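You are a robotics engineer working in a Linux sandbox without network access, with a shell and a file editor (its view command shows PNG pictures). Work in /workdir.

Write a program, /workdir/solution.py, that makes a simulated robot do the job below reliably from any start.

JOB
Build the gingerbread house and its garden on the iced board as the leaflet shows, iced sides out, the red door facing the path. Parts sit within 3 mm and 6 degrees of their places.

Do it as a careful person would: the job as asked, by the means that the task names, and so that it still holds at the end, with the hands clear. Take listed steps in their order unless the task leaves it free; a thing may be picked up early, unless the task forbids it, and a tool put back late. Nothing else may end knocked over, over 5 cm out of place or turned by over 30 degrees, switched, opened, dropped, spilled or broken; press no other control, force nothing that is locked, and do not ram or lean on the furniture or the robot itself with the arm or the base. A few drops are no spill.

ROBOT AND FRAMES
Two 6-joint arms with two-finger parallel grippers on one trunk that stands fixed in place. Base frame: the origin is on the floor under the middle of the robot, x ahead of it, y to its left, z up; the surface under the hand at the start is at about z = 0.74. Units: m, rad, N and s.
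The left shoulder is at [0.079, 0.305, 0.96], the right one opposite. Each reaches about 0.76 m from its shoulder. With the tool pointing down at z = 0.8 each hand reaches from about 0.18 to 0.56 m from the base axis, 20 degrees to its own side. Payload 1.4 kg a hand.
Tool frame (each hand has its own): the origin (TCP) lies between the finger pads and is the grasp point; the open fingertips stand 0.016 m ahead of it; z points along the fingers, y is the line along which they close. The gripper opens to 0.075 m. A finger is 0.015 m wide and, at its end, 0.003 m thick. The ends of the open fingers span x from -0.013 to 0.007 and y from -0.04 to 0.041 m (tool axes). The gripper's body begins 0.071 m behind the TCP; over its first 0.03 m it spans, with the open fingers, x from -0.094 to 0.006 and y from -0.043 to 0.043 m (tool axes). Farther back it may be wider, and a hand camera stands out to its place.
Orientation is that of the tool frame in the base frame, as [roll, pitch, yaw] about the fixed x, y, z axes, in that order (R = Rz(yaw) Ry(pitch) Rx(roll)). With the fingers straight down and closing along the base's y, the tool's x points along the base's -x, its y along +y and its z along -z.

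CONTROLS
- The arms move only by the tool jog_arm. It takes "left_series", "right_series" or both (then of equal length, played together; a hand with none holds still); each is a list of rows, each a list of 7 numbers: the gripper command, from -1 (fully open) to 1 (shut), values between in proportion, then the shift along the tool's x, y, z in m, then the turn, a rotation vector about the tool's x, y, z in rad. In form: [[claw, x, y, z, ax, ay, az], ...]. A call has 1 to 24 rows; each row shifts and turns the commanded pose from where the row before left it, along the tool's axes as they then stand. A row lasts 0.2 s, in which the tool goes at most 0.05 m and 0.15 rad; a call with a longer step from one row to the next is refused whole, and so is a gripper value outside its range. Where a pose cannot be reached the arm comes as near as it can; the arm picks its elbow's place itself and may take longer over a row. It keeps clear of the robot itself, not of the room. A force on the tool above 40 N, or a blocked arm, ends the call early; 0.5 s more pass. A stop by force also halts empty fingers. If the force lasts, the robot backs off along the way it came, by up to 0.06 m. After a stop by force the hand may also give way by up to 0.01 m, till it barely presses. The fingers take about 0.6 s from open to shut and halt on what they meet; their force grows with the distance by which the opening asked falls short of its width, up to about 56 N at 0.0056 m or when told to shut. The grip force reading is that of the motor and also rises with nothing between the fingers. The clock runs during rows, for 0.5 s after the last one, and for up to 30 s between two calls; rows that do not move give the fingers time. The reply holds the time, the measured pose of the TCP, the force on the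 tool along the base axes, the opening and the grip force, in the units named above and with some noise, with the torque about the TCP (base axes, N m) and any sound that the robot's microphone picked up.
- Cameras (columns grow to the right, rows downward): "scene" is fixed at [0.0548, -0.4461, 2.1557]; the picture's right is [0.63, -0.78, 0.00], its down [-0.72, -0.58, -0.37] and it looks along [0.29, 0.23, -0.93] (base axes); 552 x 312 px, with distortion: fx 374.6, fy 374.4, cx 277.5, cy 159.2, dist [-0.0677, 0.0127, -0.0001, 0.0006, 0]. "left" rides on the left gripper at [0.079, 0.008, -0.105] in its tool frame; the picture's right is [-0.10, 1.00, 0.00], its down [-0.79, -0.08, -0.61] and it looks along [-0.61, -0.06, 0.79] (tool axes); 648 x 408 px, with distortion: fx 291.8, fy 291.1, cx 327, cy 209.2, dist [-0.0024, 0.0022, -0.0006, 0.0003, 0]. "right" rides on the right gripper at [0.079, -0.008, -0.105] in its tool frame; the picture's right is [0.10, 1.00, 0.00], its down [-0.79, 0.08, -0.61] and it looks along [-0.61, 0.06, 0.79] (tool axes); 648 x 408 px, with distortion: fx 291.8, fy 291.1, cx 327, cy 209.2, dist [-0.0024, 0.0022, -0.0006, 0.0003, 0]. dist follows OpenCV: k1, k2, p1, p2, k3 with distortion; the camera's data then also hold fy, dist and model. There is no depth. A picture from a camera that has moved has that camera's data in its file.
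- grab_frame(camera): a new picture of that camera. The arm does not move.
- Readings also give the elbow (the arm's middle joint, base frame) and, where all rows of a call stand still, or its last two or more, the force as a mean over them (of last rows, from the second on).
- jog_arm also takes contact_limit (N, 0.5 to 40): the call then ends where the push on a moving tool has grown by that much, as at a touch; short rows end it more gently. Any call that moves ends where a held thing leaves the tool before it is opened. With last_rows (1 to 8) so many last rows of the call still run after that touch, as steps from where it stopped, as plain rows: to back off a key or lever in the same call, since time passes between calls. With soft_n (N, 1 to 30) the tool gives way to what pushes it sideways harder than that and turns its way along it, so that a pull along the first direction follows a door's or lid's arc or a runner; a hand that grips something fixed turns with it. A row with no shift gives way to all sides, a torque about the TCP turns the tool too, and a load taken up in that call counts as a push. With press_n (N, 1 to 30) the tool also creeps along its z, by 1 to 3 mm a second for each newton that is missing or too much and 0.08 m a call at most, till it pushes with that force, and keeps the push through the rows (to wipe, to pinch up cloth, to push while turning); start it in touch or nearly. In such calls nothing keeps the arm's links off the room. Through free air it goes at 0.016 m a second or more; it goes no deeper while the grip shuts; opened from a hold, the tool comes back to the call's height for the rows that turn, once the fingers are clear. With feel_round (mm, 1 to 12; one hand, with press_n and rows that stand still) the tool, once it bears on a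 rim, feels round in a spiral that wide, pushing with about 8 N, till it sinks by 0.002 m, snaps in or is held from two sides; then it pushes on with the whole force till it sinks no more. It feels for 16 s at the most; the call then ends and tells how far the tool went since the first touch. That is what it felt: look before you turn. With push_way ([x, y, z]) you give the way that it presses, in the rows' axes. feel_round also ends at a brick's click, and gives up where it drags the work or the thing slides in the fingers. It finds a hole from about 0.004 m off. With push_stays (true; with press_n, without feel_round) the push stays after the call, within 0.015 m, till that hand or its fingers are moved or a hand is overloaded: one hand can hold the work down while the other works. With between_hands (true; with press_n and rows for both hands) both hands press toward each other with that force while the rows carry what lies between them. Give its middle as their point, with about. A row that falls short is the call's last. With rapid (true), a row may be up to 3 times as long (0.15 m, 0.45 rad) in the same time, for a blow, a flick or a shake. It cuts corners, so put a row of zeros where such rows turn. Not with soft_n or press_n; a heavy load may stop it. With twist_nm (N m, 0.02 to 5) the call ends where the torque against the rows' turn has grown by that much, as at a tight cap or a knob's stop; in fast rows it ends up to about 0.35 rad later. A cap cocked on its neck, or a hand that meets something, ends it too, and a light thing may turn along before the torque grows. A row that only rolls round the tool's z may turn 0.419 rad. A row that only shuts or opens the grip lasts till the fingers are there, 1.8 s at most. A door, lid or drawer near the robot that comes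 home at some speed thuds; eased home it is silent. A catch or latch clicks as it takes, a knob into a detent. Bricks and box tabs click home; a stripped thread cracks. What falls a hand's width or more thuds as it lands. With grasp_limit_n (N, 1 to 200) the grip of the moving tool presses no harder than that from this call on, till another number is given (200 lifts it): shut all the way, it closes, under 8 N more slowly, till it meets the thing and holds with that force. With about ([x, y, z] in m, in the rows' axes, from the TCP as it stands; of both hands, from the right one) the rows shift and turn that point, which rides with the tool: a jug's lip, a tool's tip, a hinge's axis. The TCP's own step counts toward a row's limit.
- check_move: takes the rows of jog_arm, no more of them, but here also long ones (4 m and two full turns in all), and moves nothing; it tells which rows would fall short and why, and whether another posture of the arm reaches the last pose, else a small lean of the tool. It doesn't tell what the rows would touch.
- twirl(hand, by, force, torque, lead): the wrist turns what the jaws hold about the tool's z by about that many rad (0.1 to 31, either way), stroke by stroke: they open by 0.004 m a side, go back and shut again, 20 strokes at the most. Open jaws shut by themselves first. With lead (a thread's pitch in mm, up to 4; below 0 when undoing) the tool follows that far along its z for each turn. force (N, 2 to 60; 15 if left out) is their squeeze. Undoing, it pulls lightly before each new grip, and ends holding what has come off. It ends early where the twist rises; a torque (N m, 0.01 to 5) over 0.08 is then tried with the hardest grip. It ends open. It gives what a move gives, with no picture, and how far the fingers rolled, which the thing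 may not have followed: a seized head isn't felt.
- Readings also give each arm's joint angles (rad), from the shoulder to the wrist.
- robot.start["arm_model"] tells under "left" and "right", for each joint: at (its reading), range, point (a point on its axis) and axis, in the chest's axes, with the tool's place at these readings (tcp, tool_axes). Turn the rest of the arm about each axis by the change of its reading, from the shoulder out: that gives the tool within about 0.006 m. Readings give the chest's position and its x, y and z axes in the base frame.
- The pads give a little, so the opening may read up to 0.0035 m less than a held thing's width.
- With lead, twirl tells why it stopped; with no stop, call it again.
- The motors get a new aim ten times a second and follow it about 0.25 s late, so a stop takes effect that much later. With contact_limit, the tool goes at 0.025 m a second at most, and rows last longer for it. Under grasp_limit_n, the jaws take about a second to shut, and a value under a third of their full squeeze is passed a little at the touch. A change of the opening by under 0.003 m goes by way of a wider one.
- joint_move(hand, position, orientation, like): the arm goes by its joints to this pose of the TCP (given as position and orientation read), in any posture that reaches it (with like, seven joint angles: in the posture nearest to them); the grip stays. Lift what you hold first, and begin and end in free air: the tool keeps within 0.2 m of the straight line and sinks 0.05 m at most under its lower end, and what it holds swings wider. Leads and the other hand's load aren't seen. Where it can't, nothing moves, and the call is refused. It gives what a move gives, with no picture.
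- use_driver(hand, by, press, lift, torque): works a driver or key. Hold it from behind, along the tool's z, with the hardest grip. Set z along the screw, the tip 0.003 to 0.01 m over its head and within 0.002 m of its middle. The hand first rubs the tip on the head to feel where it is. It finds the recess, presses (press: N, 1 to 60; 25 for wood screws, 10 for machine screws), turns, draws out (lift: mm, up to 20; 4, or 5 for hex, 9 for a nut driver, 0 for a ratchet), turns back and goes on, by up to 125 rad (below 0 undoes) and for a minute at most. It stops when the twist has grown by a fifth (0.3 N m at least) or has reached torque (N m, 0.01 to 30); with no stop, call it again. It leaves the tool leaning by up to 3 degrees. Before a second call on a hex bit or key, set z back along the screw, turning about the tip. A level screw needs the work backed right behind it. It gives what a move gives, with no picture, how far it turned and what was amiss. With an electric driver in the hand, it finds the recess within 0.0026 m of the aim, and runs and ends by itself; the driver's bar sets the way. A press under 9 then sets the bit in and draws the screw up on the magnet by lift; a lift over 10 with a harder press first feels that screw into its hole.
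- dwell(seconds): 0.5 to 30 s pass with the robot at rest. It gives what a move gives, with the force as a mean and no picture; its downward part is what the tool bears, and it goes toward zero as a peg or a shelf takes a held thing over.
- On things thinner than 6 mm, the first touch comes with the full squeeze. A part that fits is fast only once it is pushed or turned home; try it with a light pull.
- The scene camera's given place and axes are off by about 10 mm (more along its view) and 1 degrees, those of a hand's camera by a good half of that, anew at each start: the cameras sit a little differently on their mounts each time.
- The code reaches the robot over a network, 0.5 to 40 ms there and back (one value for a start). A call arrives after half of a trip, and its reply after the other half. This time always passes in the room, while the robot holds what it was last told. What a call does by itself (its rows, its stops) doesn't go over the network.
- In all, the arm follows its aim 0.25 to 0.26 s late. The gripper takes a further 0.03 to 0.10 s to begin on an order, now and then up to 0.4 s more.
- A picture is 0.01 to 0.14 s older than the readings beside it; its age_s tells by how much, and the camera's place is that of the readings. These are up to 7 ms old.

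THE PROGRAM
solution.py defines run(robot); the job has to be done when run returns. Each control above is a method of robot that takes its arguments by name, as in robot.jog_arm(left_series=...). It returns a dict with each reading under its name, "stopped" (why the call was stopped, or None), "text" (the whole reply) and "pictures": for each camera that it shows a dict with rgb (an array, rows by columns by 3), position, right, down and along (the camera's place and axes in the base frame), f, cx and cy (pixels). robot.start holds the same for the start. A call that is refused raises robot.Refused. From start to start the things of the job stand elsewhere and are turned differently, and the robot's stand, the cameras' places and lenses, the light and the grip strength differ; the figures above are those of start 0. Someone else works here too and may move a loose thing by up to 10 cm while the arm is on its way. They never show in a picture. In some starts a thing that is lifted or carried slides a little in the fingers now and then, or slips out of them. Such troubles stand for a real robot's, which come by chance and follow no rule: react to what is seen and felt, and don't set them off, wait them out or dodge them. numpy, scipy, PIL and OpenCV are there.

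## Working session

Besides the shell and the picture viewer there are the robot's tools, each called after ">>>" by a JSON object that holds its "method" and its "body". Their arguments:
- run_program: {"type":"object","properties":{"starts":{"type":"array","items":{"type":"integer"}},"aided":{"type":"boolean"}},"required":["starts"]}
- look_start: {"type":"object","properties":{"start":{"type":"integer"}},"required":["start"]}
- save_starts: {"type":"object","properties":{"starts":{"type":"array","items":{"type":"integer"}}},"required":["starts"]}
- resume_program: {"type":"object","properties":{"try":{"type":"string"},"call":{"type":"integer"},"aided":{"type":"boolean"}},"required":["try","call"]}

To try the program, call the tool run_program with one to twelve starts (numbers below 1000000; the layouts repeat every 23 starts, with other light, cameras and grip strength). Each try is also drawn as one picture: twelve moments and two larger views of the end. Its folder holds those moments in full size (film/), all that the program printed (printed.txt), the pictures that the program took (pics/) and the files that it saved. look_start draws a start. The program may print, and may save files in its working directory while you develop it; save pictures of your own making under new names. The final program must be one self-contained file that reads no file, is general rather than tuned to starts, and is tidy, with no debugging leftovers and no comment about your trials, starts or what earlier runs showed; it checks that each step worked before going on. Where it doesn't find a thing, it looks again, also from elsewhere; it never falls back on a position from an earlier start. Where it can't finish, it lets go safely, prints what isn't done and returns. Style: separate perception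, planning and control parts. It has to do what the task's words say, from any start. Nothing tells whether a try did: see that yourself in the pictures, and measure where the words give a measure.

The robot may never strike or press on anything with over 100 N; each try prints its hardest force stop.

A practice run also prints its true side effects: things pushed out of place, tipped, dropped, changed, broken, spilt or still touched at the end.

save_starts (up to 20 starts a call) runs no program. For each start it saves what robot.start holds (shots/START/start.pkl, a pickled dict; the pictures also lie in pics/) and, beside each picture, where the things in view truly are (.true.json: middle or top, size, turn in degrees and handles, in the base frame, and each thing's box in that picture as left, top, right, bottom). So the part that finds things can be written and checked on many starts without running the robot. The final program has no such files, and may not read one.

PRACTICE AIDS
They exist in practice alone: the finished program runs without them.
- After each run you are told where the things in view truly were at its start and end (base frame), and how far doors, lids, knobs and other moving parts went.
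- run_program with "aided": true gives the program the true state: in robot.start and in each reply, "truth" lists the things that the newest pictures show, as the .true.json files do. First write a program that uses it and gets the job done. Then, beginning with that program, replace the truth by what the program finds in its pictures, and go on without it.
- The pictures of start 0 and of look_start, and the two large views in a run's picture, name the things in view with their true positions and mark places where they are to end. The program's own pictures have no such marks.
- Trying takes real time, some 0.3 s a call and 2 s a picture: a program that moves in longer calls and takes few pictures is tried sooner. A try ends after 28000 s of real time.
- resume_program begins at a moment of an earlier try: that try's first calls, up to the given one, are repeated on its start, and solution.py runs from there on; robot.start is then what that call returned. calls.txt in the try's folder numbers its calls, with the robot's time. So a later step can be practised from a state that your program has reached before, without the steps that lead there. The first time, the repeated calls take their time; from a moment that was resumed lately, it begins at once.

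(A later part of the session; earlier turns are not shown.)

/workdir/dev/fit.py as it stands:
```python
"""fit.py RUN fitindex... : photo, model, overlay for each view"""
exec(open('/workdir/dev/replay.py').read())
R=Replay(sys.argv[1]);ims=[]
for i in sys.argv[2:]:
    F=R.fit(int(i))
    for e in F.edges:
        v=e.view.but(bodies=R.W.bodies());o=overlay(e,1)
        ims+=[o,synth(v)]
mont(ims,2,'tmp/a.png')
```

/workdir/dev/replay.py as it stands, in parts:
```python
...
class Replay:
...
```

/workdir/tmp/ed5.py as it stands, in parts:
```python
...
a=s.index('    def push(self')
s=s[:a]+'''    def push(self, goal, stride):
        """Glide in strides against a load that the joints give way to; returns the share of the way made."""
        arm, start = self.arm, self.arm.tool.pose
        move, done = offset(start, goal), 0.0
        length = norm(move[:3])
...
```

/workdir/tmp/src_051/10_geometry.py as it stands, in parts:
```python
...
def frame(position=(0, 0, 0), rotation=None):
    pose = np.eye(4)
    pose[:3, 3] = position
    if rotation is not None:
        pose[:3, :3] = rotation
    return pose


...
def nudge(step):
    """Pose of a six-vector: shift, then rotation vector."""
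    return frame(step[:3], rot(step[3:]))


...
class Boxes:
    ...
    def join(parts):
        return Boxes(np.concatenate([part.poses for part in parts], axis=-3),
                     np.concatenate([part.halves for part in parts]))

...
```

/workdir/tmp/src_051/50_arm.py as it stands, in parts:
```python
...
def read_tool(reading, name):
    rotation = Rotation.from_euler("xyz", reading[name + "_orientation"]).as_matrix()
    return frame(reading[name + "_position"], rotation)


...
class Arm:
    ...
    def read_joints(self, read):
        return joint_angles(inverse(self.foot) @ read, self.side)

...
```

View /workdir/tmp/a.png

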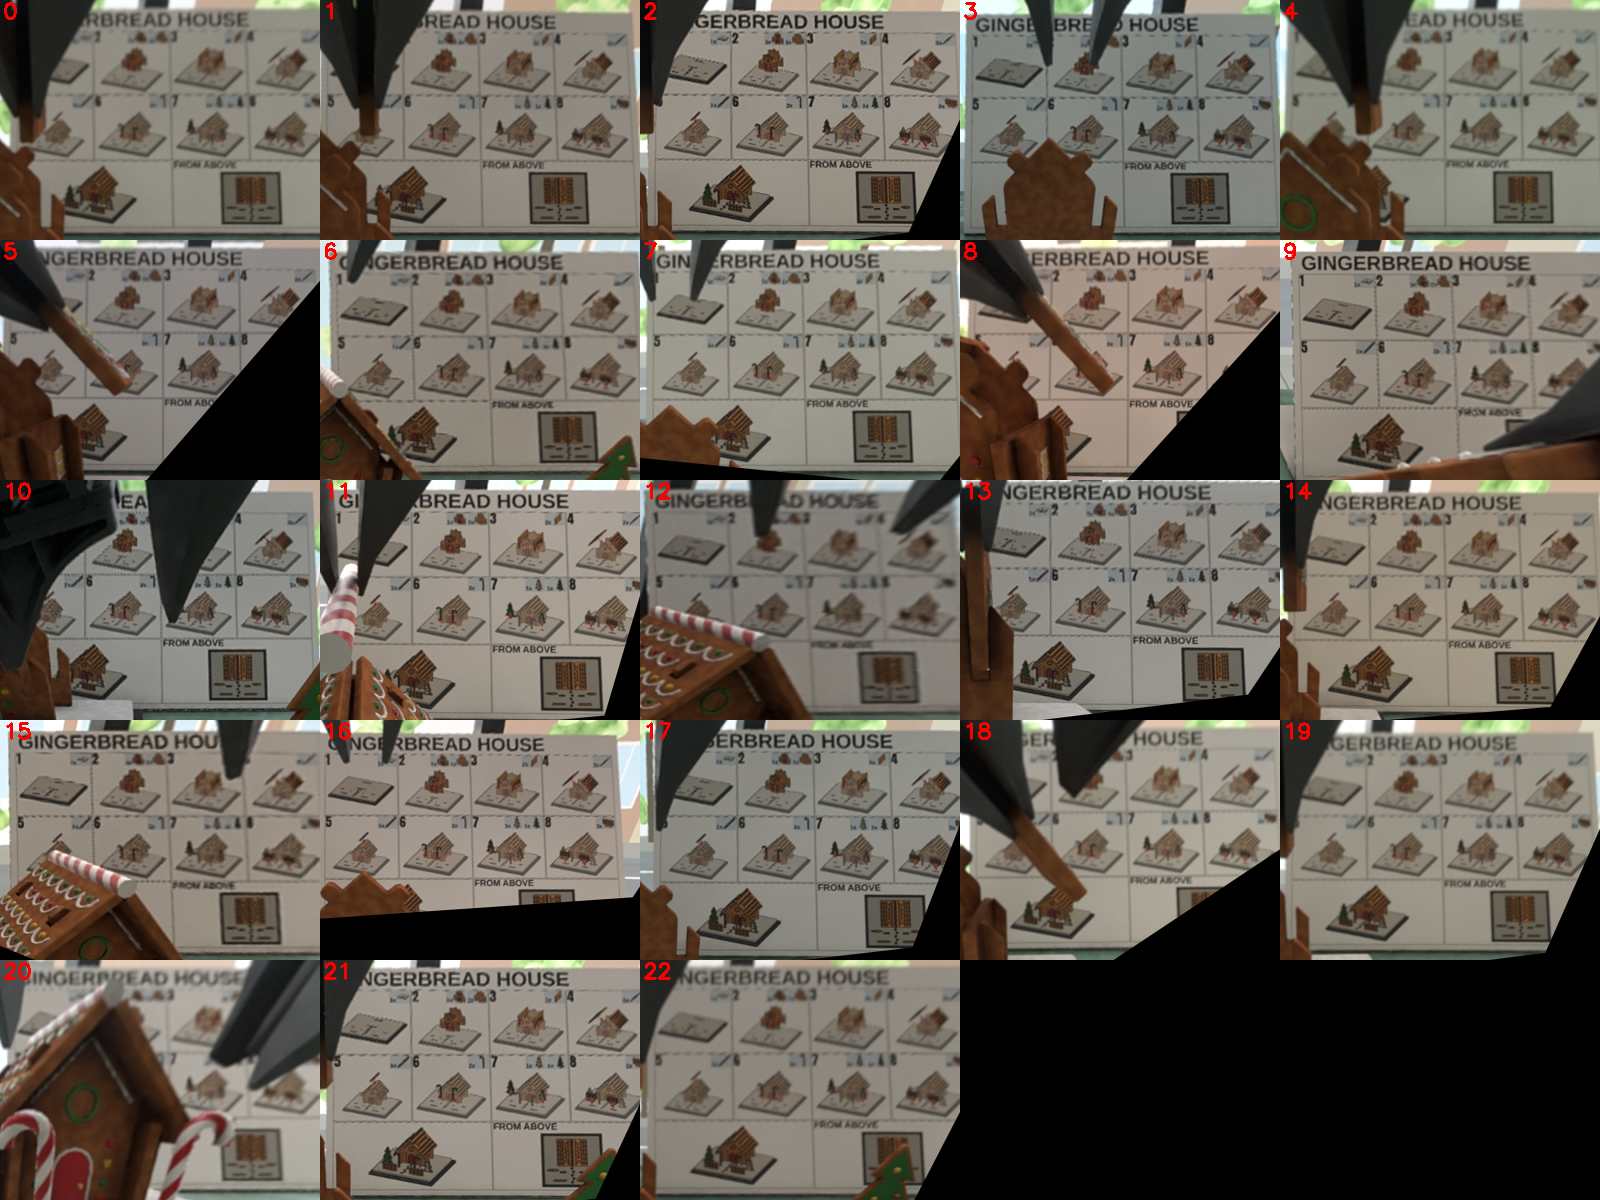

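```bash
cd /workdir && python3 - <<'E'
import pickle,cv2,numpy as np
o=pickle.load(open('/workdir/tmp/leaf.pkl','rb'))
ims=[cv2.resize(o[k][230:650,20:880],None,fx=1.3,fy=1.3,interpolation=cv2.INTER_CUBIC) for k in (2,21)]
cv2.imwrite('/workdir/tmp/a.png',np.clip(np.vstack(ims)*1.5,0,255).astype(np.uint8))
E
ls tmp/*.png | head -30 | tr '\n' ' '
```

```text
tmp/a.png tmp/b.png tmp/c.png 
```

View /workdir/tmp/a.png

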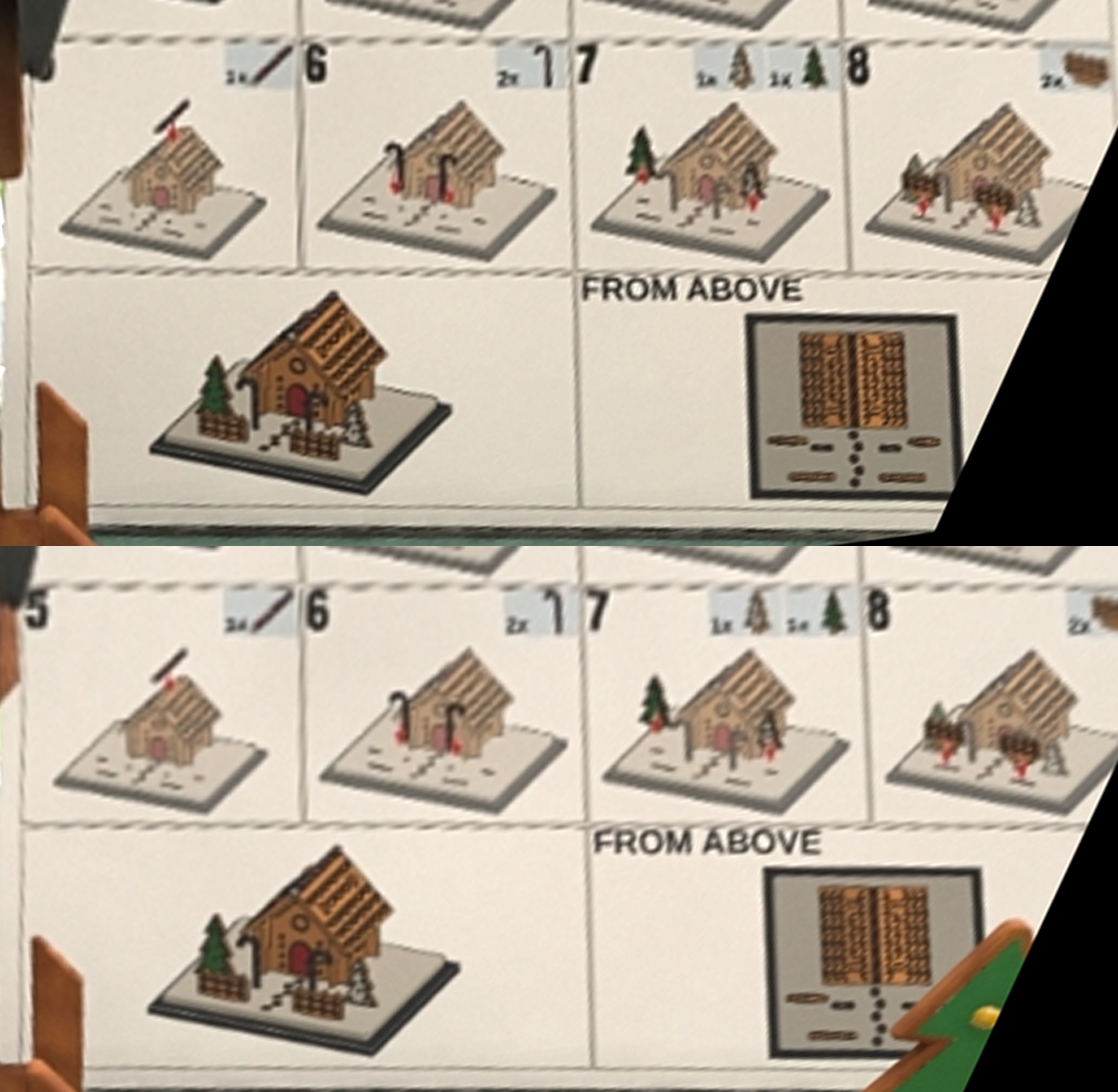

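```bash
cd /workdir && for s in 91 85 69 73; do echo "#### $s"; grep -B3 -A1 "Trying" runs/053_start$s/notes.txt | cut -c1-210; done; echo; grep -c . runs/053_start*/notes.txt | tr '\n' ' '; grep -h "pinch\|adjust\|EASE\|!!" runs/053_start*/notes.txt | cut -c1-120
```

```text
#### 91
 s107(-0.5 -3.4 13.2 ~1.7) p109(-1.1 -2.3 1.9)F3 s111(-0.8 -0.7 2.7) p112(-0.5 -1.0 -0.5)F4 s114(0.1 -0.2 0.4) placed118(0.1 -0.3 0.3)
== call 118 t=204 real=288 front gable
 > take 3.0 r(w7 -4,51 z-5+0-9 y+0-10+0 c1.6)
Trying again: the right hand does not get round the wall.
 > take 5.4 r(w7 -4,51 z-5+0-9 y+0-10+0 c4.1)
--
 s477(0.7 -1.0 17.8) p478(0.3 -0.6 5.8)F1 p479(0.1 -0.1 -0.4)F2 s481(0.2 -0.4 -0.4) placed485(1.6 -0.2 -0.7)
== call 485 t=774 real=875 right cane
 > take 0.5 r(w7 0,55 z-3+0-10 y+0-10+0 c0.3)
Trying again: the right hand does not get round the tall tree.
 > take 1.9 r(w7 3,60 z-5+0-9 y+0-10+0 c1.7)
Trying again: the right hand does not get round the tall tree.
 > take 3.3 r(w7 5,46 z-3+0-10 y+0-10+0 c2.6)
#### 85
REJ   fit10 N 15l: panel rack 138/0.49, door gable 57/0.30, window gable 385/0.38, roof 31/0.58, roof 143/0.52, wall 78/0.44, wall 156/0.86 | left camera 2.9/5, left hand 2.7/9, window gable 0.2/28, panel rack 
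 > 15 locate panel rack 
REJ   fit12 N 24l: panel rack 340/0.14, door gable 46/0.46, window gable 232/0.44, roof 157/0.29, wall 20/0.15, wall 225/0.60 | left camera 3.0/4, left hand 2.5/8, panel rack 3.4/0
Trying again: the left hand does not see the window gable.
 > take VIA 23.8 l(w7 34,33 z-3+0-10 y+0+10+0 c1.4) r(w7 -58,18 z+7+0-7 y+0+10+0 c17.9)
--
 s593(3.7 -2.1 26.7) p594(3.7 -0.7 10.9)F2 s596(4.2 0.4 11.7) p598(2.9 0.5 11.1)F3 s600(3.3 0.3 11.6) p602(-0.6 -0.5 6.1)F1 p603(-1.8 0.8 -0.9)F2 s605(0.2 -0.0 -0.4) placed609(-1.5 0.1 -1.0)
== call 609 t=1052 real=1159 left cane
 > take 10.8 r(w8 5,60 z+5+0-9 y+0+10+0 c0.4) l(w8 -0,11 z+0-10+3 y-10+0+0 c1.3) r(w8 8,60 z-7+0-7 y+0+10+0 c0.5)
Trying again: the right hand does not get round the cane.
 > take 11.6 r(w8 5,60 z+5+0-9 y+0-10+0 c1.2) l(w8 -0,11 z+0-10+3 y-10+0+0 c1.3) r(w8 8,60 z-7+0-7 y+0+10+0 c0.5)
REJ   fit256 N 631r: garden rack 223/0.52, tall tree 56/0.27, small tree 51/0.41, cane 46/0.93 | right hand 2.0/4, cane 0.0/12, garden rack 1.7/1
 > 631 locate garden rack 
REJ   fit259 F 641r: garden rack 261/0.33, small tree 80/0.16, cane 96/0.76 | right hand 1.0/2, garden rack 0.9/2
Trying again: the right hand does not get round the cane.
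 > take 12.8 r(w8 5,60 z+5+0-9 y+0+10+0 c2.5) l(w8 -0,11 z+0-10+3 y-10+0+0 c1.3) r(w8 8,60 z-7+0-7 y+0+10+0 c0.5)
#### 69
   misses back gable(-0.1 2.6 -0.6) front gable(0.4 2.9 -0.1) left wall(-0.0 1.4 -0.1) right wall(-0.3 1.9 -0.2)
== call 309 t=541 real=660 right wall
 > take 1.2 r(w7 -16,77 z-7+0-7 y+0-10+0 c1.0)
Trying again: the right hand does not get round the roof.
 > take 1.5 r(w7 62,56 z-7+0-7 y+0-10+0 c1.3)
#### 73
 > 5 locate board 
 > 7 locate panel rack 
 > take VIA 22.8 r(w7 32,58 z-9+0-5 y+0-10+0 c0.9) l(w7 -21,14 z+3+0+10 y+0-10+0 c0.2) r(w7 -22,64 z+5+0-9 y+0-10+0 c12.9)
Trying again: the right hand does not get round the window gable.
 > 26 shove panel rack [-24. -70.   0.   0.  -0.   0.]
--
 s241(0.5 -0.1 35.3) p242(-0.2 0.5 22.3)F1 p243(-0.6 1.8 12.0)F1 p244(-0.3 1.5 3.2)F1 p245(-0.0 1.3 -0.0)F2 s247(-0.2 1.3 -0.1) placed251(-0.2 1.3 -0.0)
== call 251 t=431 real=525 left wall
 > take 12.7 r(w7 45,45 z-7+0-7 y+0-10+0 c0.9) l(w7 -17,4 z+10+0+3 y+0+10+0 c0.3) r(w7 4,51 z+5+0-9 y+0+10+0 c2.6)
Trying again: the right hand does not get round the wall.
 > take 14.0 l(w7 0,44 z-5+0-9 y+0+10+0 c0.3) r(w7 -61,25 z+9+0-5 y+0+10+0 c9.5)
--
== call 407 t=668 real=763 right roof
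 > take 1.4 r(w11 0,13 z+5+0-9 y+0+10+0 c0.9)
REJ   fit120 F 415r: garden rack 271/0.24, tall tree 489/0.37, small tree 138/0.83, fence 43/1.00, fence 67/0.99, cane 45/0.56, cane 47/0.81, stick 312/0.55 | 
Trying again: the right hand does not get round the stick.
 > take 2.2 r(w11 -19,12 z+7-2-7 y+0+10-3 c1.7)

runs/053_start69/notes.txt:92 runs/053_start70/notes.txt:89 runs/053_start73/notes.txt:92 runs/053_start75/notes.txt:90 runs/053_start78/notes.txt:94 runs/053_start80/notes.txt:93 runs/053_start83/notes.txt:78 runs/053_start84/notes.txt:87 runs/053_start85/notes.txt:122 runs/053_start87/notes.txt:73 runs/053_start90/notes.txt:70 runs/053_start91/notes.txt:77    429 pinch right 10.8 -> 10.2 mm 11.9 N
   423 pinch right 10.8 -> 10.0 mm 10.0 N
   430 pinch right 10.8 -> 10.1 mm 12.0 N
   403 pinch right 10.8 -> 10.2 mm 11.5 N
   344 pinch right 10.8 -> 10.2 mm 11.5 N
   312 pinch right 10.8 -> 9.7 mm 10.9 N
   462 pinch right 10.8 -> 10.3 mm 11.0 N
   495 pinch right 10.8 -> 10.0 mm 11.1 N
   536 pinch right 7.7 -> 7.2 mm 15.9 N
   580 pinch left 7.7 -> 7.2 mm 18.0 N
   658 pinch right 7.7 -> 7.7 mm 19.0 N
   680 pinch left 7.7 -> 7.2 mm 17.4 N
   698 pinch right 7.7 -> 7.6 mm 18.4 N
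   322 pinch right 10.8 -> 9.6 mm 10.9 N
   297 pinch right 10.8 -> 10.5 mm 10.7 N
   343 pinch right 10.8 -> 10.3 mm 10.5 N
```

```bash
cd /workdir && python3 dev/calls.py 053_start91 490 520; echo; echo WALL; python3 dev/calls.py 053_start91 124 137; echo; echo ROOF;  python3 dev/calls.py 053_start69 315 326;  echo; echo GABLE;  python3 dev/calls.py 053_start73 16 27; echo; echo WALL;  python3 dev/calls.py 053_start73 258 270
```

```text
490 pic r; 491 r n5 at 564 -345 855 by 1 12 -52 lag -2 0 -4 F 1 0 0 w21.0/0.1
492 pic r; 493 r n3 at 563 -349 856 by -1 -4 1 lag -1 -3 8 F 2 0 -1 w21.0/0.1
494 r n3 at 561 -348 857 by -2 1 1 lag 3 0 7 F 1 0 0 w21.0/0.1
495 r n6 at 567 -337 821 by 6 11 -36 lag -2 4 -11 F 0 0 1 w21.0/0.2
496 pic r; 497 r n3 at 570 -336 820 by 3 1 -1 lag -1 3 -10 F -1 1 -1 w21.0/0.1
498 r n3 at 565 -336 814 by -5 0 -6 lag -4 2 -9 F 1 0 0 w21.0/0.0
499 r n3 at 568 -336 815 by 3 0 1 lag 3 3 -4 F -1 1 0 w21.0/0.0
500 r n3 at 564 -336 814 by -4 0 -1 lag 1 2 4 F 0 0 0 w21.0/0.1
501 r n3 at 571 -336 817 by 6 -1 3 lag 2 3 -1 F 0 0 0 w21.0/0.0
502 r n8 at 565 -349 860 by -6 -12 43 lag 2 -1 10 F 1 0 -1 w21.0/0.0
503 r n7 at 552 -362 895 by -13 -13 35 lag 1 0 9 F 2 0 -1 w21.0/0.1
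504 r n2 at 552 -361 894 by 0 1 -1 lag 0 0 1 F 2 0 1 w0.0/42.4
505 r n2 at 552 -361 896 by -1 0 2 lag 1 0 -2 F -2 1 0 w20.9/0.0
506 pic r; 507 r n5 at 558 -362 861 by 6 -1 -35 lag -1 1 -9 F -1 0 1 w20.9/0.1
508 pic r; 509 r n3 at 557 -362 858 by 0 0 -2 lag -1 1 -3 F 0 0 0 w20.9/0.0
510 r n3 at 558 -361 858 by 1 1 -1 lag 0 0 5 F 2 -1 0 w20.9/0.2
511 r n6 at 565 -340 823 by 8 20 -35 lag -3 3 -10 F 0 0 0 w20.9/0.0
512 pic r; 513 r n3 at 564 -337 820 by -2 3 -2 lag 1 4 -5 F -1 0 0 w20.9/0.1
514 r n3 at 568 -339 822 by 4 -2 2 lag 1 0 -7 F -2 0 1 w20.9/0.1
515 r n3 at 564 -338 815 by -4 1 -7 lag -2 1 -5 F 1 0 1 w20.9/0.1
516 r n3 at 567 -338 824 by 4 0 9 lag 1 -1 5 F 0 -1 0 w20.9/0.1
517 r n3 at 563 -340 814 by -5 -1 -11 lag 2 -1 2 F 0 0 0 w20.9/0.0
518 r n8 at 554 -362 853 by -9 -22 39 lag 3 0 10 F 0 0 -1 w20.9/0.1
519 r n10 at 556 -362 894 by 3 0 41 lag -1 2 -8 F 0 -1 0 w20.9/0.0
520 r n2 at 556 -362 895 by 0 -1 2 lag 1 1 -2 F -2 0 -1 w0.0/42.6

WALL
124 pic r; 125 r n4 at 382 168 847 by -2 21 -36 lag -4 2 -5 F -1 0 0 w21.2/0.1
126 pic r; 127 r n3 at 379 166 844 by -3 -2 -3 lag -3 0 -5 F 2 2 0 w21.2/0.1
128 r n6 at 373 188 811 by -6 22 -34 lag 0 2 -5 F -3 -2 0 w21.2/0.1
129 pic r; 130 r n3 at 372 188 810 by -1 0 -1 lag -3 1 -8 F -1 -2 0 w21.2/0.1
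131 r n3 at 375 191 808 by 4 4 -2 lag -1 0 -6 F 1 2 0 w21.2/0.2
132 r n3 at 374 193 811 by -1 2 4 lag -3 0 1 F 1 1 0 w21.2/0.2
133 r n3 at 371 187 799 by -3 -6 -13 lag 2 4 13 F 2 3 -1 w21.2/0.1
134 r n3 at 374 191 814 by 2 4 15 lag 0 1 4 F -2 -1 -1 w21.2/0.0
135 r n8 at 380 164 846 by 7 -27 32 lag 1 0 11 F 1 1 0 w21.2/0.1
136 r n5 at 380 166 886 by -1 1 40 lag 0 -1 -6 F -2 -3 0 w21.2/0.0
137 r n2 at 379 165 886 by -1 0 -1 lag 1 0 1 F -1 -2 0 w0.1/42.5

ROOF
315 r n5 at 484 140 861 by 7 31 -25 lag 2 3 -8 F -3 -3 -1 w20.9/0.1
316 pic r; 317 r n3 at 485 137 858 by 1 -3 -3 lag 4 -1 6 F 1 2 1 w20.9/0.1
318 r n3 at 485 136 857 by 0 -1 -1 lag 4 -1 -1 F 0 -1 -1 w20.9/0.0
319 r n6 at 487 169 832 by 2 32 -26 lag 0 1 -10 F -4 -4 1 w20.9/0.1
320 pic r; 321 r n3 at 489 169 829 by 2 0 -3 lag 0 1 -10 F -4 -2 1 w20.9/0.1
322 r n3 at 488 169 827 by -1 0 -2 lag -1 2 -8 F -2 -1 2 w20.9/0.1
323 r n3 at 487 169 826 by -1 0 -1 lag 2 1 -6 F 0 -1 0 w20.9/0.1
324 r n3 at 488 167 824 by 1 -2 -1 lag 2 1 -5 F 0 -1 0 w20.9/0.1
325 r n3 at 488 167 824 by 0 0 -1 lag 4 0 -5 F 0 0 -1 w20.9/0.2
326 r n8 at 482 133 848 by -7 -34 24 lag 4 0 10 F 2 2 0 w20.9/0.1

GABLE
16 r n7 at 590 18 834 by 5 4 -86 lag -4 3 -11 F 1 0 0 w21.2/0.1
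17 pic r; 18 r n3 at 591 19 832 by 0 1 -2 lag -3 4 -5 F -5 -2 0 w21.2/0.1
19 r n6 at 594 56 812 by 4 36 -20 lag -2 3 -7 F 0 0 1 w21.2/0.1
20 pic r; 21 r n3 at 598 60 815 by 4 5 3 lag -3 3 -9 F 1 0 0 w21.2/0.1
22 r n3 at 595 60 809 by -3 -1 -6 lag -5 0 -11 F -2 -2 0 w21.2/0.0
23 r n3 at 596 59 808 by 0 -1 -1 lag -1 1 -3 F 0 0 0 w21.2/0.0
24 r n3 at 597 61 815 by 1 1 7 lag 0 2 8 F 1 0 0 w21.2/0.2
25 r n3 at 598 60 814 by 1 -1 -1 lag 0 1 4 F 1 1 0 w21.2/0.1
26 r n8 at 596 19 832 by -2 -41 18 lag -1 -2 10 F 2 0 0 w21.2/0.1
27 l n17 at 499 208 921 by 222 -162 -206 lag 2 -2 -3 F -1 0 0 w75.1/0.1

WALL
258 pic r; 259 r n3 at 430 177 821 by -2 1 1 lag -1 4 8 F 0 1 0 w20.9/0.1
260 r n6 at 433 206 792 by 3 30 -29 lag -2 1 -7 F -2 -3 0 w20.9/0.0
261 pic r; 262 r n3 at 434 209 790 by 2 3 -2 lag -2 0 -8 F -1 -2 0 w20.9/0.1
263 r n3 at 432 206 784 by -2 -3 -7 lag -1 0 -5 F -2 -2 1 w20.9/0.0
264 r n3 at 436 210 792 by 3 4 8 lag -2 -1 -7 F -1 -1 1 w20.9/0.1
265 r n3 at 437 212 795 by 1 2 3 lag -1 0 2 F 1 1 0 w20.9/0.1
266 r n3 at 437 210 792 by 1 -2 -4 lag 2 0 7 F 1 2 -1 w20.9/0.1
267 r n8 at 434 177 819 by -3 -33 27 lag 4 1 11 F 1 2 0 w20.9/0.2
268 r n24 at 396 -286 1090 by -38 -463 271 lag -5 -4 0 F 2 1 1 w20.9/0.0
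269 r n7 at 274 -365 1126 by -122 -79 37 lag -4 -2 0 F 0 0 0 w20.9/0.0
270 l n24 at 426 227 872 by 152 -140 -254 lag -2 -2 -5 F -2 0 0 w74.8/0.0
```

```bash
cd /workdir && cat > tmp/v5.py <<'E'
exec(open('/workdir/dev/replay.py').read())
def series(R):
    W=R.W;A={a.name:a for a in W.arms};prev=R.L['start'];cmd={h:read_tool(prev,h) for h in A}
    for i,(n,kw,k) in enumerate(R.L['log']):
        c=i+1
        if n=='joint_move': cmd[kw['hand']]=frame(kw['position'],Rotation.from_euler('xyz',kw['orientation']).as_matrix());prev=k;continue
        if n!='jog_arm': continue
        h='left' if 'left_series' in kw else 'right';a=A[h];P=[cmd[h]]
        for r in kw[h+'_series']: P.append(P[-1]@nudge(np.array(r[1:])))
        cmd[h]=P[-1]
        yield c,h,a.read_joints(np.array(P)),a.read_joints(read_tool(prev,h)),a.read_joints(read_tool(k,h)),kw[h+'_series'],k
        prev=k
if __name__=='__main__' and len(sys.argv)>3:
    R=Replay(sys.argv[1]);I=lambda v:' '.join('%4d'%round(x*1e3) for x in v)
    for c,h,Q,q0,q1,rows,k in series(R):
        if int(sys.argv[2])<=c<=int(sys.argv[3]): print(c,h[0],len(rows),'cmd-q0',I(Q[-1]-q0),'| moved',I(q1-q0),'| lag',I(Q[-1]-q1),'| elbow %.2f'%q1[2])
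E
python3 tmp/v5.py 053_start91 125 135;python3 tmp/v5.py 053_start91 495 517; python3 tmp/v5.py 053_start69 319 325
```

```text
125 r 4 cmd-q0   29  137  -97  -28   -7   34 | moved   23  121  -83  -36   -3   25 | lag    6   16  -14    9   -5    9 | elbow 0.80
127 r 3 cmd-q0    9   16   -8   24   12    8 | moved    3   12  -17   28    5   -1 | lag    5    4    9   -4    7    9 | elbow 0.78
128 r 6 cmd-q0   37  112  -58  -80   17   43 | moved   34   95  -47  -73   11   37 | lag    4   17  -11   -7    6    7 | elbow 0.74
130 r 3 cmd-q0    2   33  -31   18  -16    7 | moved   -1    9  -14   14   -9   -2 | lag    3   24  -18    4   -7    9 | elbow 0.72
131 r 3 cmd-q0    3   27  -20  -17   12   10 | moved    0   19  -28   -4    8    5 | lag    3    7    8  -13    4    5 | elbow 0.70
132 r 3 cmd-q0    3  -22   26  -13  -15  -10 | moved    0   -5   -3    3  -12   -7 | lag    3  -17   29  -16   -4   -3 | elbow 0.69
133 r 3 cmd-q0    3  -17   29  -15   15   12 | moved    1   -1   46  -23   10    7 | lag    2  -16  -17    8    6    4 | elbow 0.74
134 r 3 cmd-q0    2  -15  -40   32   -4  -11 | moved    1   -4  -49   37   -2   -5 | lag    1  -11    9   -5   -2   -6 | elbow 0.69
135 r 8 cmd-q0  -44 -132   81   69  -24  -42 | moved  -40 -120   99   47  -12  -32 | lag   -4  -12  -18   22  -11  -10 | elbow 0.79
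495 r 6 cmd-q0   30   55   87 -142    7   33 | moved   22   35   78 -127    2   18 | lag    8   19    9  -15    5   15 | elbow 1.00
497 r 3 cmd-q0   10   25   -1  -25    4   17 | moved    3    6   -7   -8    0    5 | lag    7   19    6  -17    4   12 | elbow 1.00
498 r 3 cmd-q0    4   19   20    2    3    8 | moved    0    6   10    5    2    0 | lag    4   13   10   -3    1    7 | elbow 1.01
499 r 3 cmd-q0    4   12   -9  -22   -6    5 | moved    0    2   -6   -7   -1   -1 | lag    4   10   -2  -14   -4    6 | elbow 1.00
500 r 3 cmd-q0    4  -13   12    4   -1    9 | moved   -1   -2    5   12    0    0 | lag    5  -11    7   -8    0    9 | elbow 1.01
501 r 3 cmd-q0    5    0   -8  -26    0    8 | moved    0    3  -15  -10    1    0 | lag    5   -2    8  -16   -1    8 | elbow 0.99
502 r 8 cmd-q0  -29  -70  -79  134  -10  -26 | moved  -25  -53  -73  130   -2  -19 | lag   -4  -17   -6    4   -9   -8 | elbow 0.92
503 r 7 cmd-q0 -119 -129   83   21 -272 -101 | moved -116 -106   74   27 -263  -97 | lag   -3  -22    9   -5   -9   -4 | elbow 0.99
504 r 2 cmd-q0    1   -2    3   -5    0    2 | moved    1    3   -1    0    0    0 | lag    0   -5    4   -6    1    2 | elbow 0.99
505 r 2 cmd-q0    1   -2    3   -5    0    2 | moved    1   -1   -7    9    2    2 | lag    0   -1   11  -15   -2    0 | elbow 0.98
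507 r 5 cmd-q0   -1   25  136 -173  -11   -5 | moved   -1   16  116 -153   -7   -6 | lag    0    9   20  -20   -4    1 | elbow 1.10
509 r 3 cmd-q0    4   -8   34  -31   14   17 | moved    1    1    7   -8    5    5 | lag    4   -9   27  -23    9   12 | elbow 1.11
510 r 3 cmd-q0    3  -24   27  -23    2    8 | moved    4   -3    7  -10    2    5 | lag    0  -21   19  -13   -1    3 | elbow 1.11
511 r 6 cmd-q0   49   59   75 -143   12   56 | moved   43   42   70 -136    5   43 | lag    6   18    5   -7    7   12 | elbow 1.18
513 r 3 cmd-q0    9   25  -15    8  -12   16 | moved    3    7   -4    9   -7    2 | lag    7   18  -12   -1   -5   15 | elbow 1.18
514 r 3 cmd-q0    2   18  -12  -19   14   15 | moved    0    5  -16   -1    6    7 | lag    2   13    5  -18    8    8 | elbow 1.16
515 r 3 cmd-q0    2   12   26  -15   -5   -8 | moved    1    4   20  -10   -2   -7 | lag    1    8    5   -5   -3   -1 | elbow 1.18
516 r 3 cmd-q0    0  -21  -17   11    4   13 | moved    1   -4  -28   22    1    5 | lag   -1  -16   12  -11    3    7 | elbow 1.15
517 r 3 cmd-q0   -4    2   34  -33    0   -7 | moved   -4    3   37  -30   -1   -1 | lag    0   -1   -4   -3    1   -5 | elbow 1.19
319 r 6 cmd-q0   45  188 -222   31   32   36 | moved   39  149 -174    2   16   29 | lag    5   39  -48   29   16    7 | elbow 0.84
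321 r 3 cmd-q0    3   52  -62   30   16    6 | moved    0   19  -31   17    8    0 | lag    3   33  -31   14    9    6 | elbow 0.81
322 r 3 cmd-q0    2   33  -31   14   -8    4 | moved   -1    6   -5    4   -5    1 | lag    3   26  -26    9   -2    3 | elbow 0.81
323 r 3 cmd-q0    2   27  -26    7   12    0 | moved    2   -2    9   -5    4   -1 | lag    0   29  -35   12    8    1 | elbow 0.82
324 r 3 cmd-q0   -6   29  -35   15   -6    4 | moved   -3   -1    8   -6   -2    2 | lag   -3   30  -43   20   -4    1 | elbow 0.83
325 r 3 cmd-q0   -3   30  -43   20    3   -9 | moved    0    0    2   -2    1   -3 | lag   -3   31  -45   22    2   -6 | elbow 0.83
```

```bash
cd /workdir && sed -n 1,12p runs/053_start85/notes.txt | cut -c1-260; python3 dev/fit.py 053_start85 10 12 259 2>&1 | tail -5
```

```text
REJ   fit4 N 0l: left finger 172/0.09, left finger 158/0.65 | left camera 8.3/6
 > 0 locate board 
 > 2 locate garden rack 
 > 5 locate board 
 > 7 locate panel rack 
 > take VIA 23.6 l(w7 54,27 z-3+0-10 y+0-10+0 c1.3) r(w7 -58,38 z+7+0-7 y+0+10+0 c17.4)
REJ   fit10 N 15l: panel rack 138/0.49, door gable 57/0.30, window gable 385/0.38, roof 31/0.58, roof 143/0.52, wall 78/0.44, wall 156/0.86 | left camera 2.9/5, left hand 2.7/9, window gable 0.2/28, panel rack 2.1/1
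 > 15 locate panel rack 
REJ   fit12 N 24l: panel rack 340/0.14, door gable 46/0.46, window gable 232/0.44, roof 157/0.29, wall 20/0.15, wall 225/0.60 | left camera 3.0/4, left hand 2.5/8, panel rack 3.4/0
Trying again: the left hand does not see the window gable.
 > take VIA 23.8 l(w7 34,33 z-3+0-10 y+0+10+0 c1.4) r(w7 -58,18 z+7+0-7 y+0+10+0 c17.9)
 > hand_over VIA 22.4 r(w7 -58,18 z+7+0-7 y+0+10+0 c17.9)
```

View /workdir/tmp/a.png

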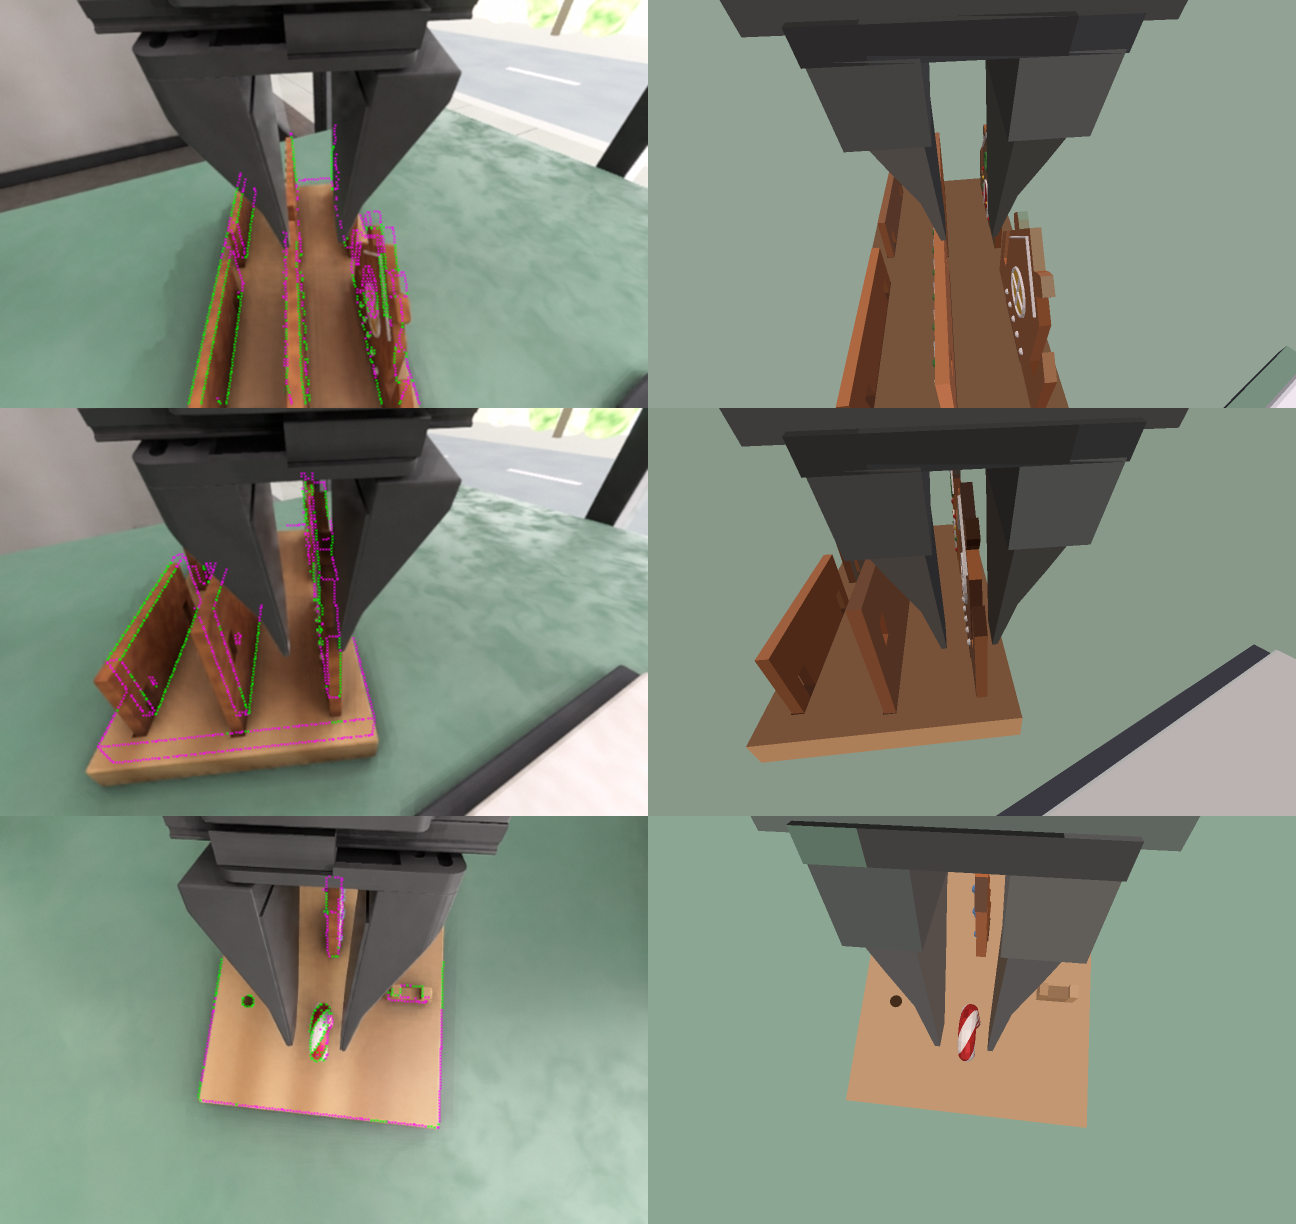

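```bash
cd /workdir && grep -l "REJ   fit[0-9] N 0[lr]" runs/0{49,51,53}*/notes.txt | tr '\n' ' '; grep -h "REJ" runs/0{49,51,53}*/notes.txt | awk '{print $3, substr($4,length($4)-1), $5, $6}' | sed 's/[0-9]*\/[0-9.,]*//' | sort | uniq -c | sort -rn; sed -n '/^ROUGH/,/^class View/p' src/40_vision.py | head -30; sed -n '/^class Fit/,/^class /p' src/40_vision.py; python3 dev/fit.py 053_start85 4 2>&1 | tail -5
```

```text
runs/049_start23/notes.txt runs/049_start24/notes.txt runs/049_start27/notes.txt runs/049_start49/notes.txt runs/053_start69/notes.txt runs/053_start85/notes.txt      51 R s: leaflet 
     21 R s: board 
     15 N l: panel rack
     12 R s: panel rack
      6 R s: garden rack
      5 F r: garden rack
      4 N r: | 
      4 N r: panel rack
      4 N l: door gable
      3 R s: | 
      3 N r: right finger
      3 N l: left finger
      3 F l: panel rack
      2 N r: door gable
      2 N l: | 
      1 R s: wall 
      1 N r: garden rack
      1 N l: tall tree
      1 N 6r 617l: tall
      1 N 0r 621l: tall
      1 10.2) .5 1.1 9.5)F6
ROUGH = ((4, 12, True, False), (2, 6, False, False), (1, 4, False, True), (1, 3, False, True))
NORMAL = ((2, 8, True, False), (1, 4, False, True), (1, 3, False, True))
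FINE = ((1, 6, True, True), (1, 3, False, True))


class Fit:
    """The poses at which the wanted bodies match all the views; accept() adopts them."""

    def __init__(self, belief, views, wanted, stages=NORMAL):
        self.belief, self.views = belief, views
        self.free = uncertain(belief, views, wanted)
        means = [body.local for body in self.free]
        for shrink, reach, search, learn in stages:
            self.edges = [Edges(view, wanted, shrink, reach, learn) for view in views]
            centre = np.concatenate([offset(b.local, mean) for b, mean in zip(self.free, means)])
            step, self.covariance = solve_step(
                self.edges, self.free, centre, belief.about(self.free), search)
            for body, part in zip(self.free, step.reshape(-1, 6)):
                body.move(part)
        self.step = np.concatenate([offset(mean, b.local) for b, mean in zip(self.free, means)])
        for body, mean in zip(self.free, means):
            body.local = mean

    def accept(self):
        self.belief.update(self.free, self.step, self.covariance)

    def finds(self, bodies):
        """Which of the bodies' edges were found: by the hand that holds them, and by others."""
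        own, fair = [np.zeros(0, bool)], [np.zeros(0, bool)]
        for edges in self.edges:
class Fit:
    """The poses at which the wanted bodies match all the views; accept() adopts them."""

    def __init__(self, belief, views, wanted, stages=NORMAL):
        self.belief, self.views = belief, views
        self.free = uncertain(belief, views, wanted)
        means = [body.local for body in self.free]
        for shrink, reach, search, learn in stages:
            self.edges = [Edges(view, wanted, shrink, reach, learn) for view in views]
            centre = np.concatenate([offset(b.local, mean) for b, mean in zip(self.free, means)])
            step, self.covariance = solve_step(
                self.edges, self.free, centre, belief.about(self.free), search)
            for body, part in zip(self.free, step.reshape(-1, 6)):
                body.move(part)
        self.step = np.concatenate([offset(mean, b.local) for b, mean in zip(self.free, means)])
        for body, mean in zip(self.free, means):
            body.local = mean

    def accept(self):
        self.belief.update(self.free, self.step, self.covariance)

    def finds(self, bodies):
        """Which of the bodies' edges were found: by the hand that holds them, and by others."""
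        own, fair = [np.zeros(0, bool)], [np.zeros(0, bool)]
        for edges in self.edges:
            held = all(body.parent is edges.view.camera.parent for body in bodies)
            (own if held else fair).append(edges.found()[edges.of(bodies)])
        return np.concatenate(own), np.concatenate(fair)

    def agreement(self, bodies):
        """Number of the bodies' edges in sight, and the share of them that was found.

        A hand's own camera sees its load only edge-on, so another view counts first."""
        own, fair = self.finds(bodies)
        found = fair if len(fair) >= 40 else np.r_[own, fair]
        return len(found), found.sum() / max(len(found), 1)

    def merit(self, bodies):
        own, fair = self.finds(bodies)
        return np.sum(fair - 0.4) + 0.5 * np.sum(own - 0.4)


def hues(colours, brightness=0.1):
    red, green, blue = np.moveaxis(np.log(np.maximum(colours, 0) + 25), -1, 0)
    return np.stack([red - green, blue - green, brightness * (red + green)], axis=-1).astype(np.float32)


class Ground:
```

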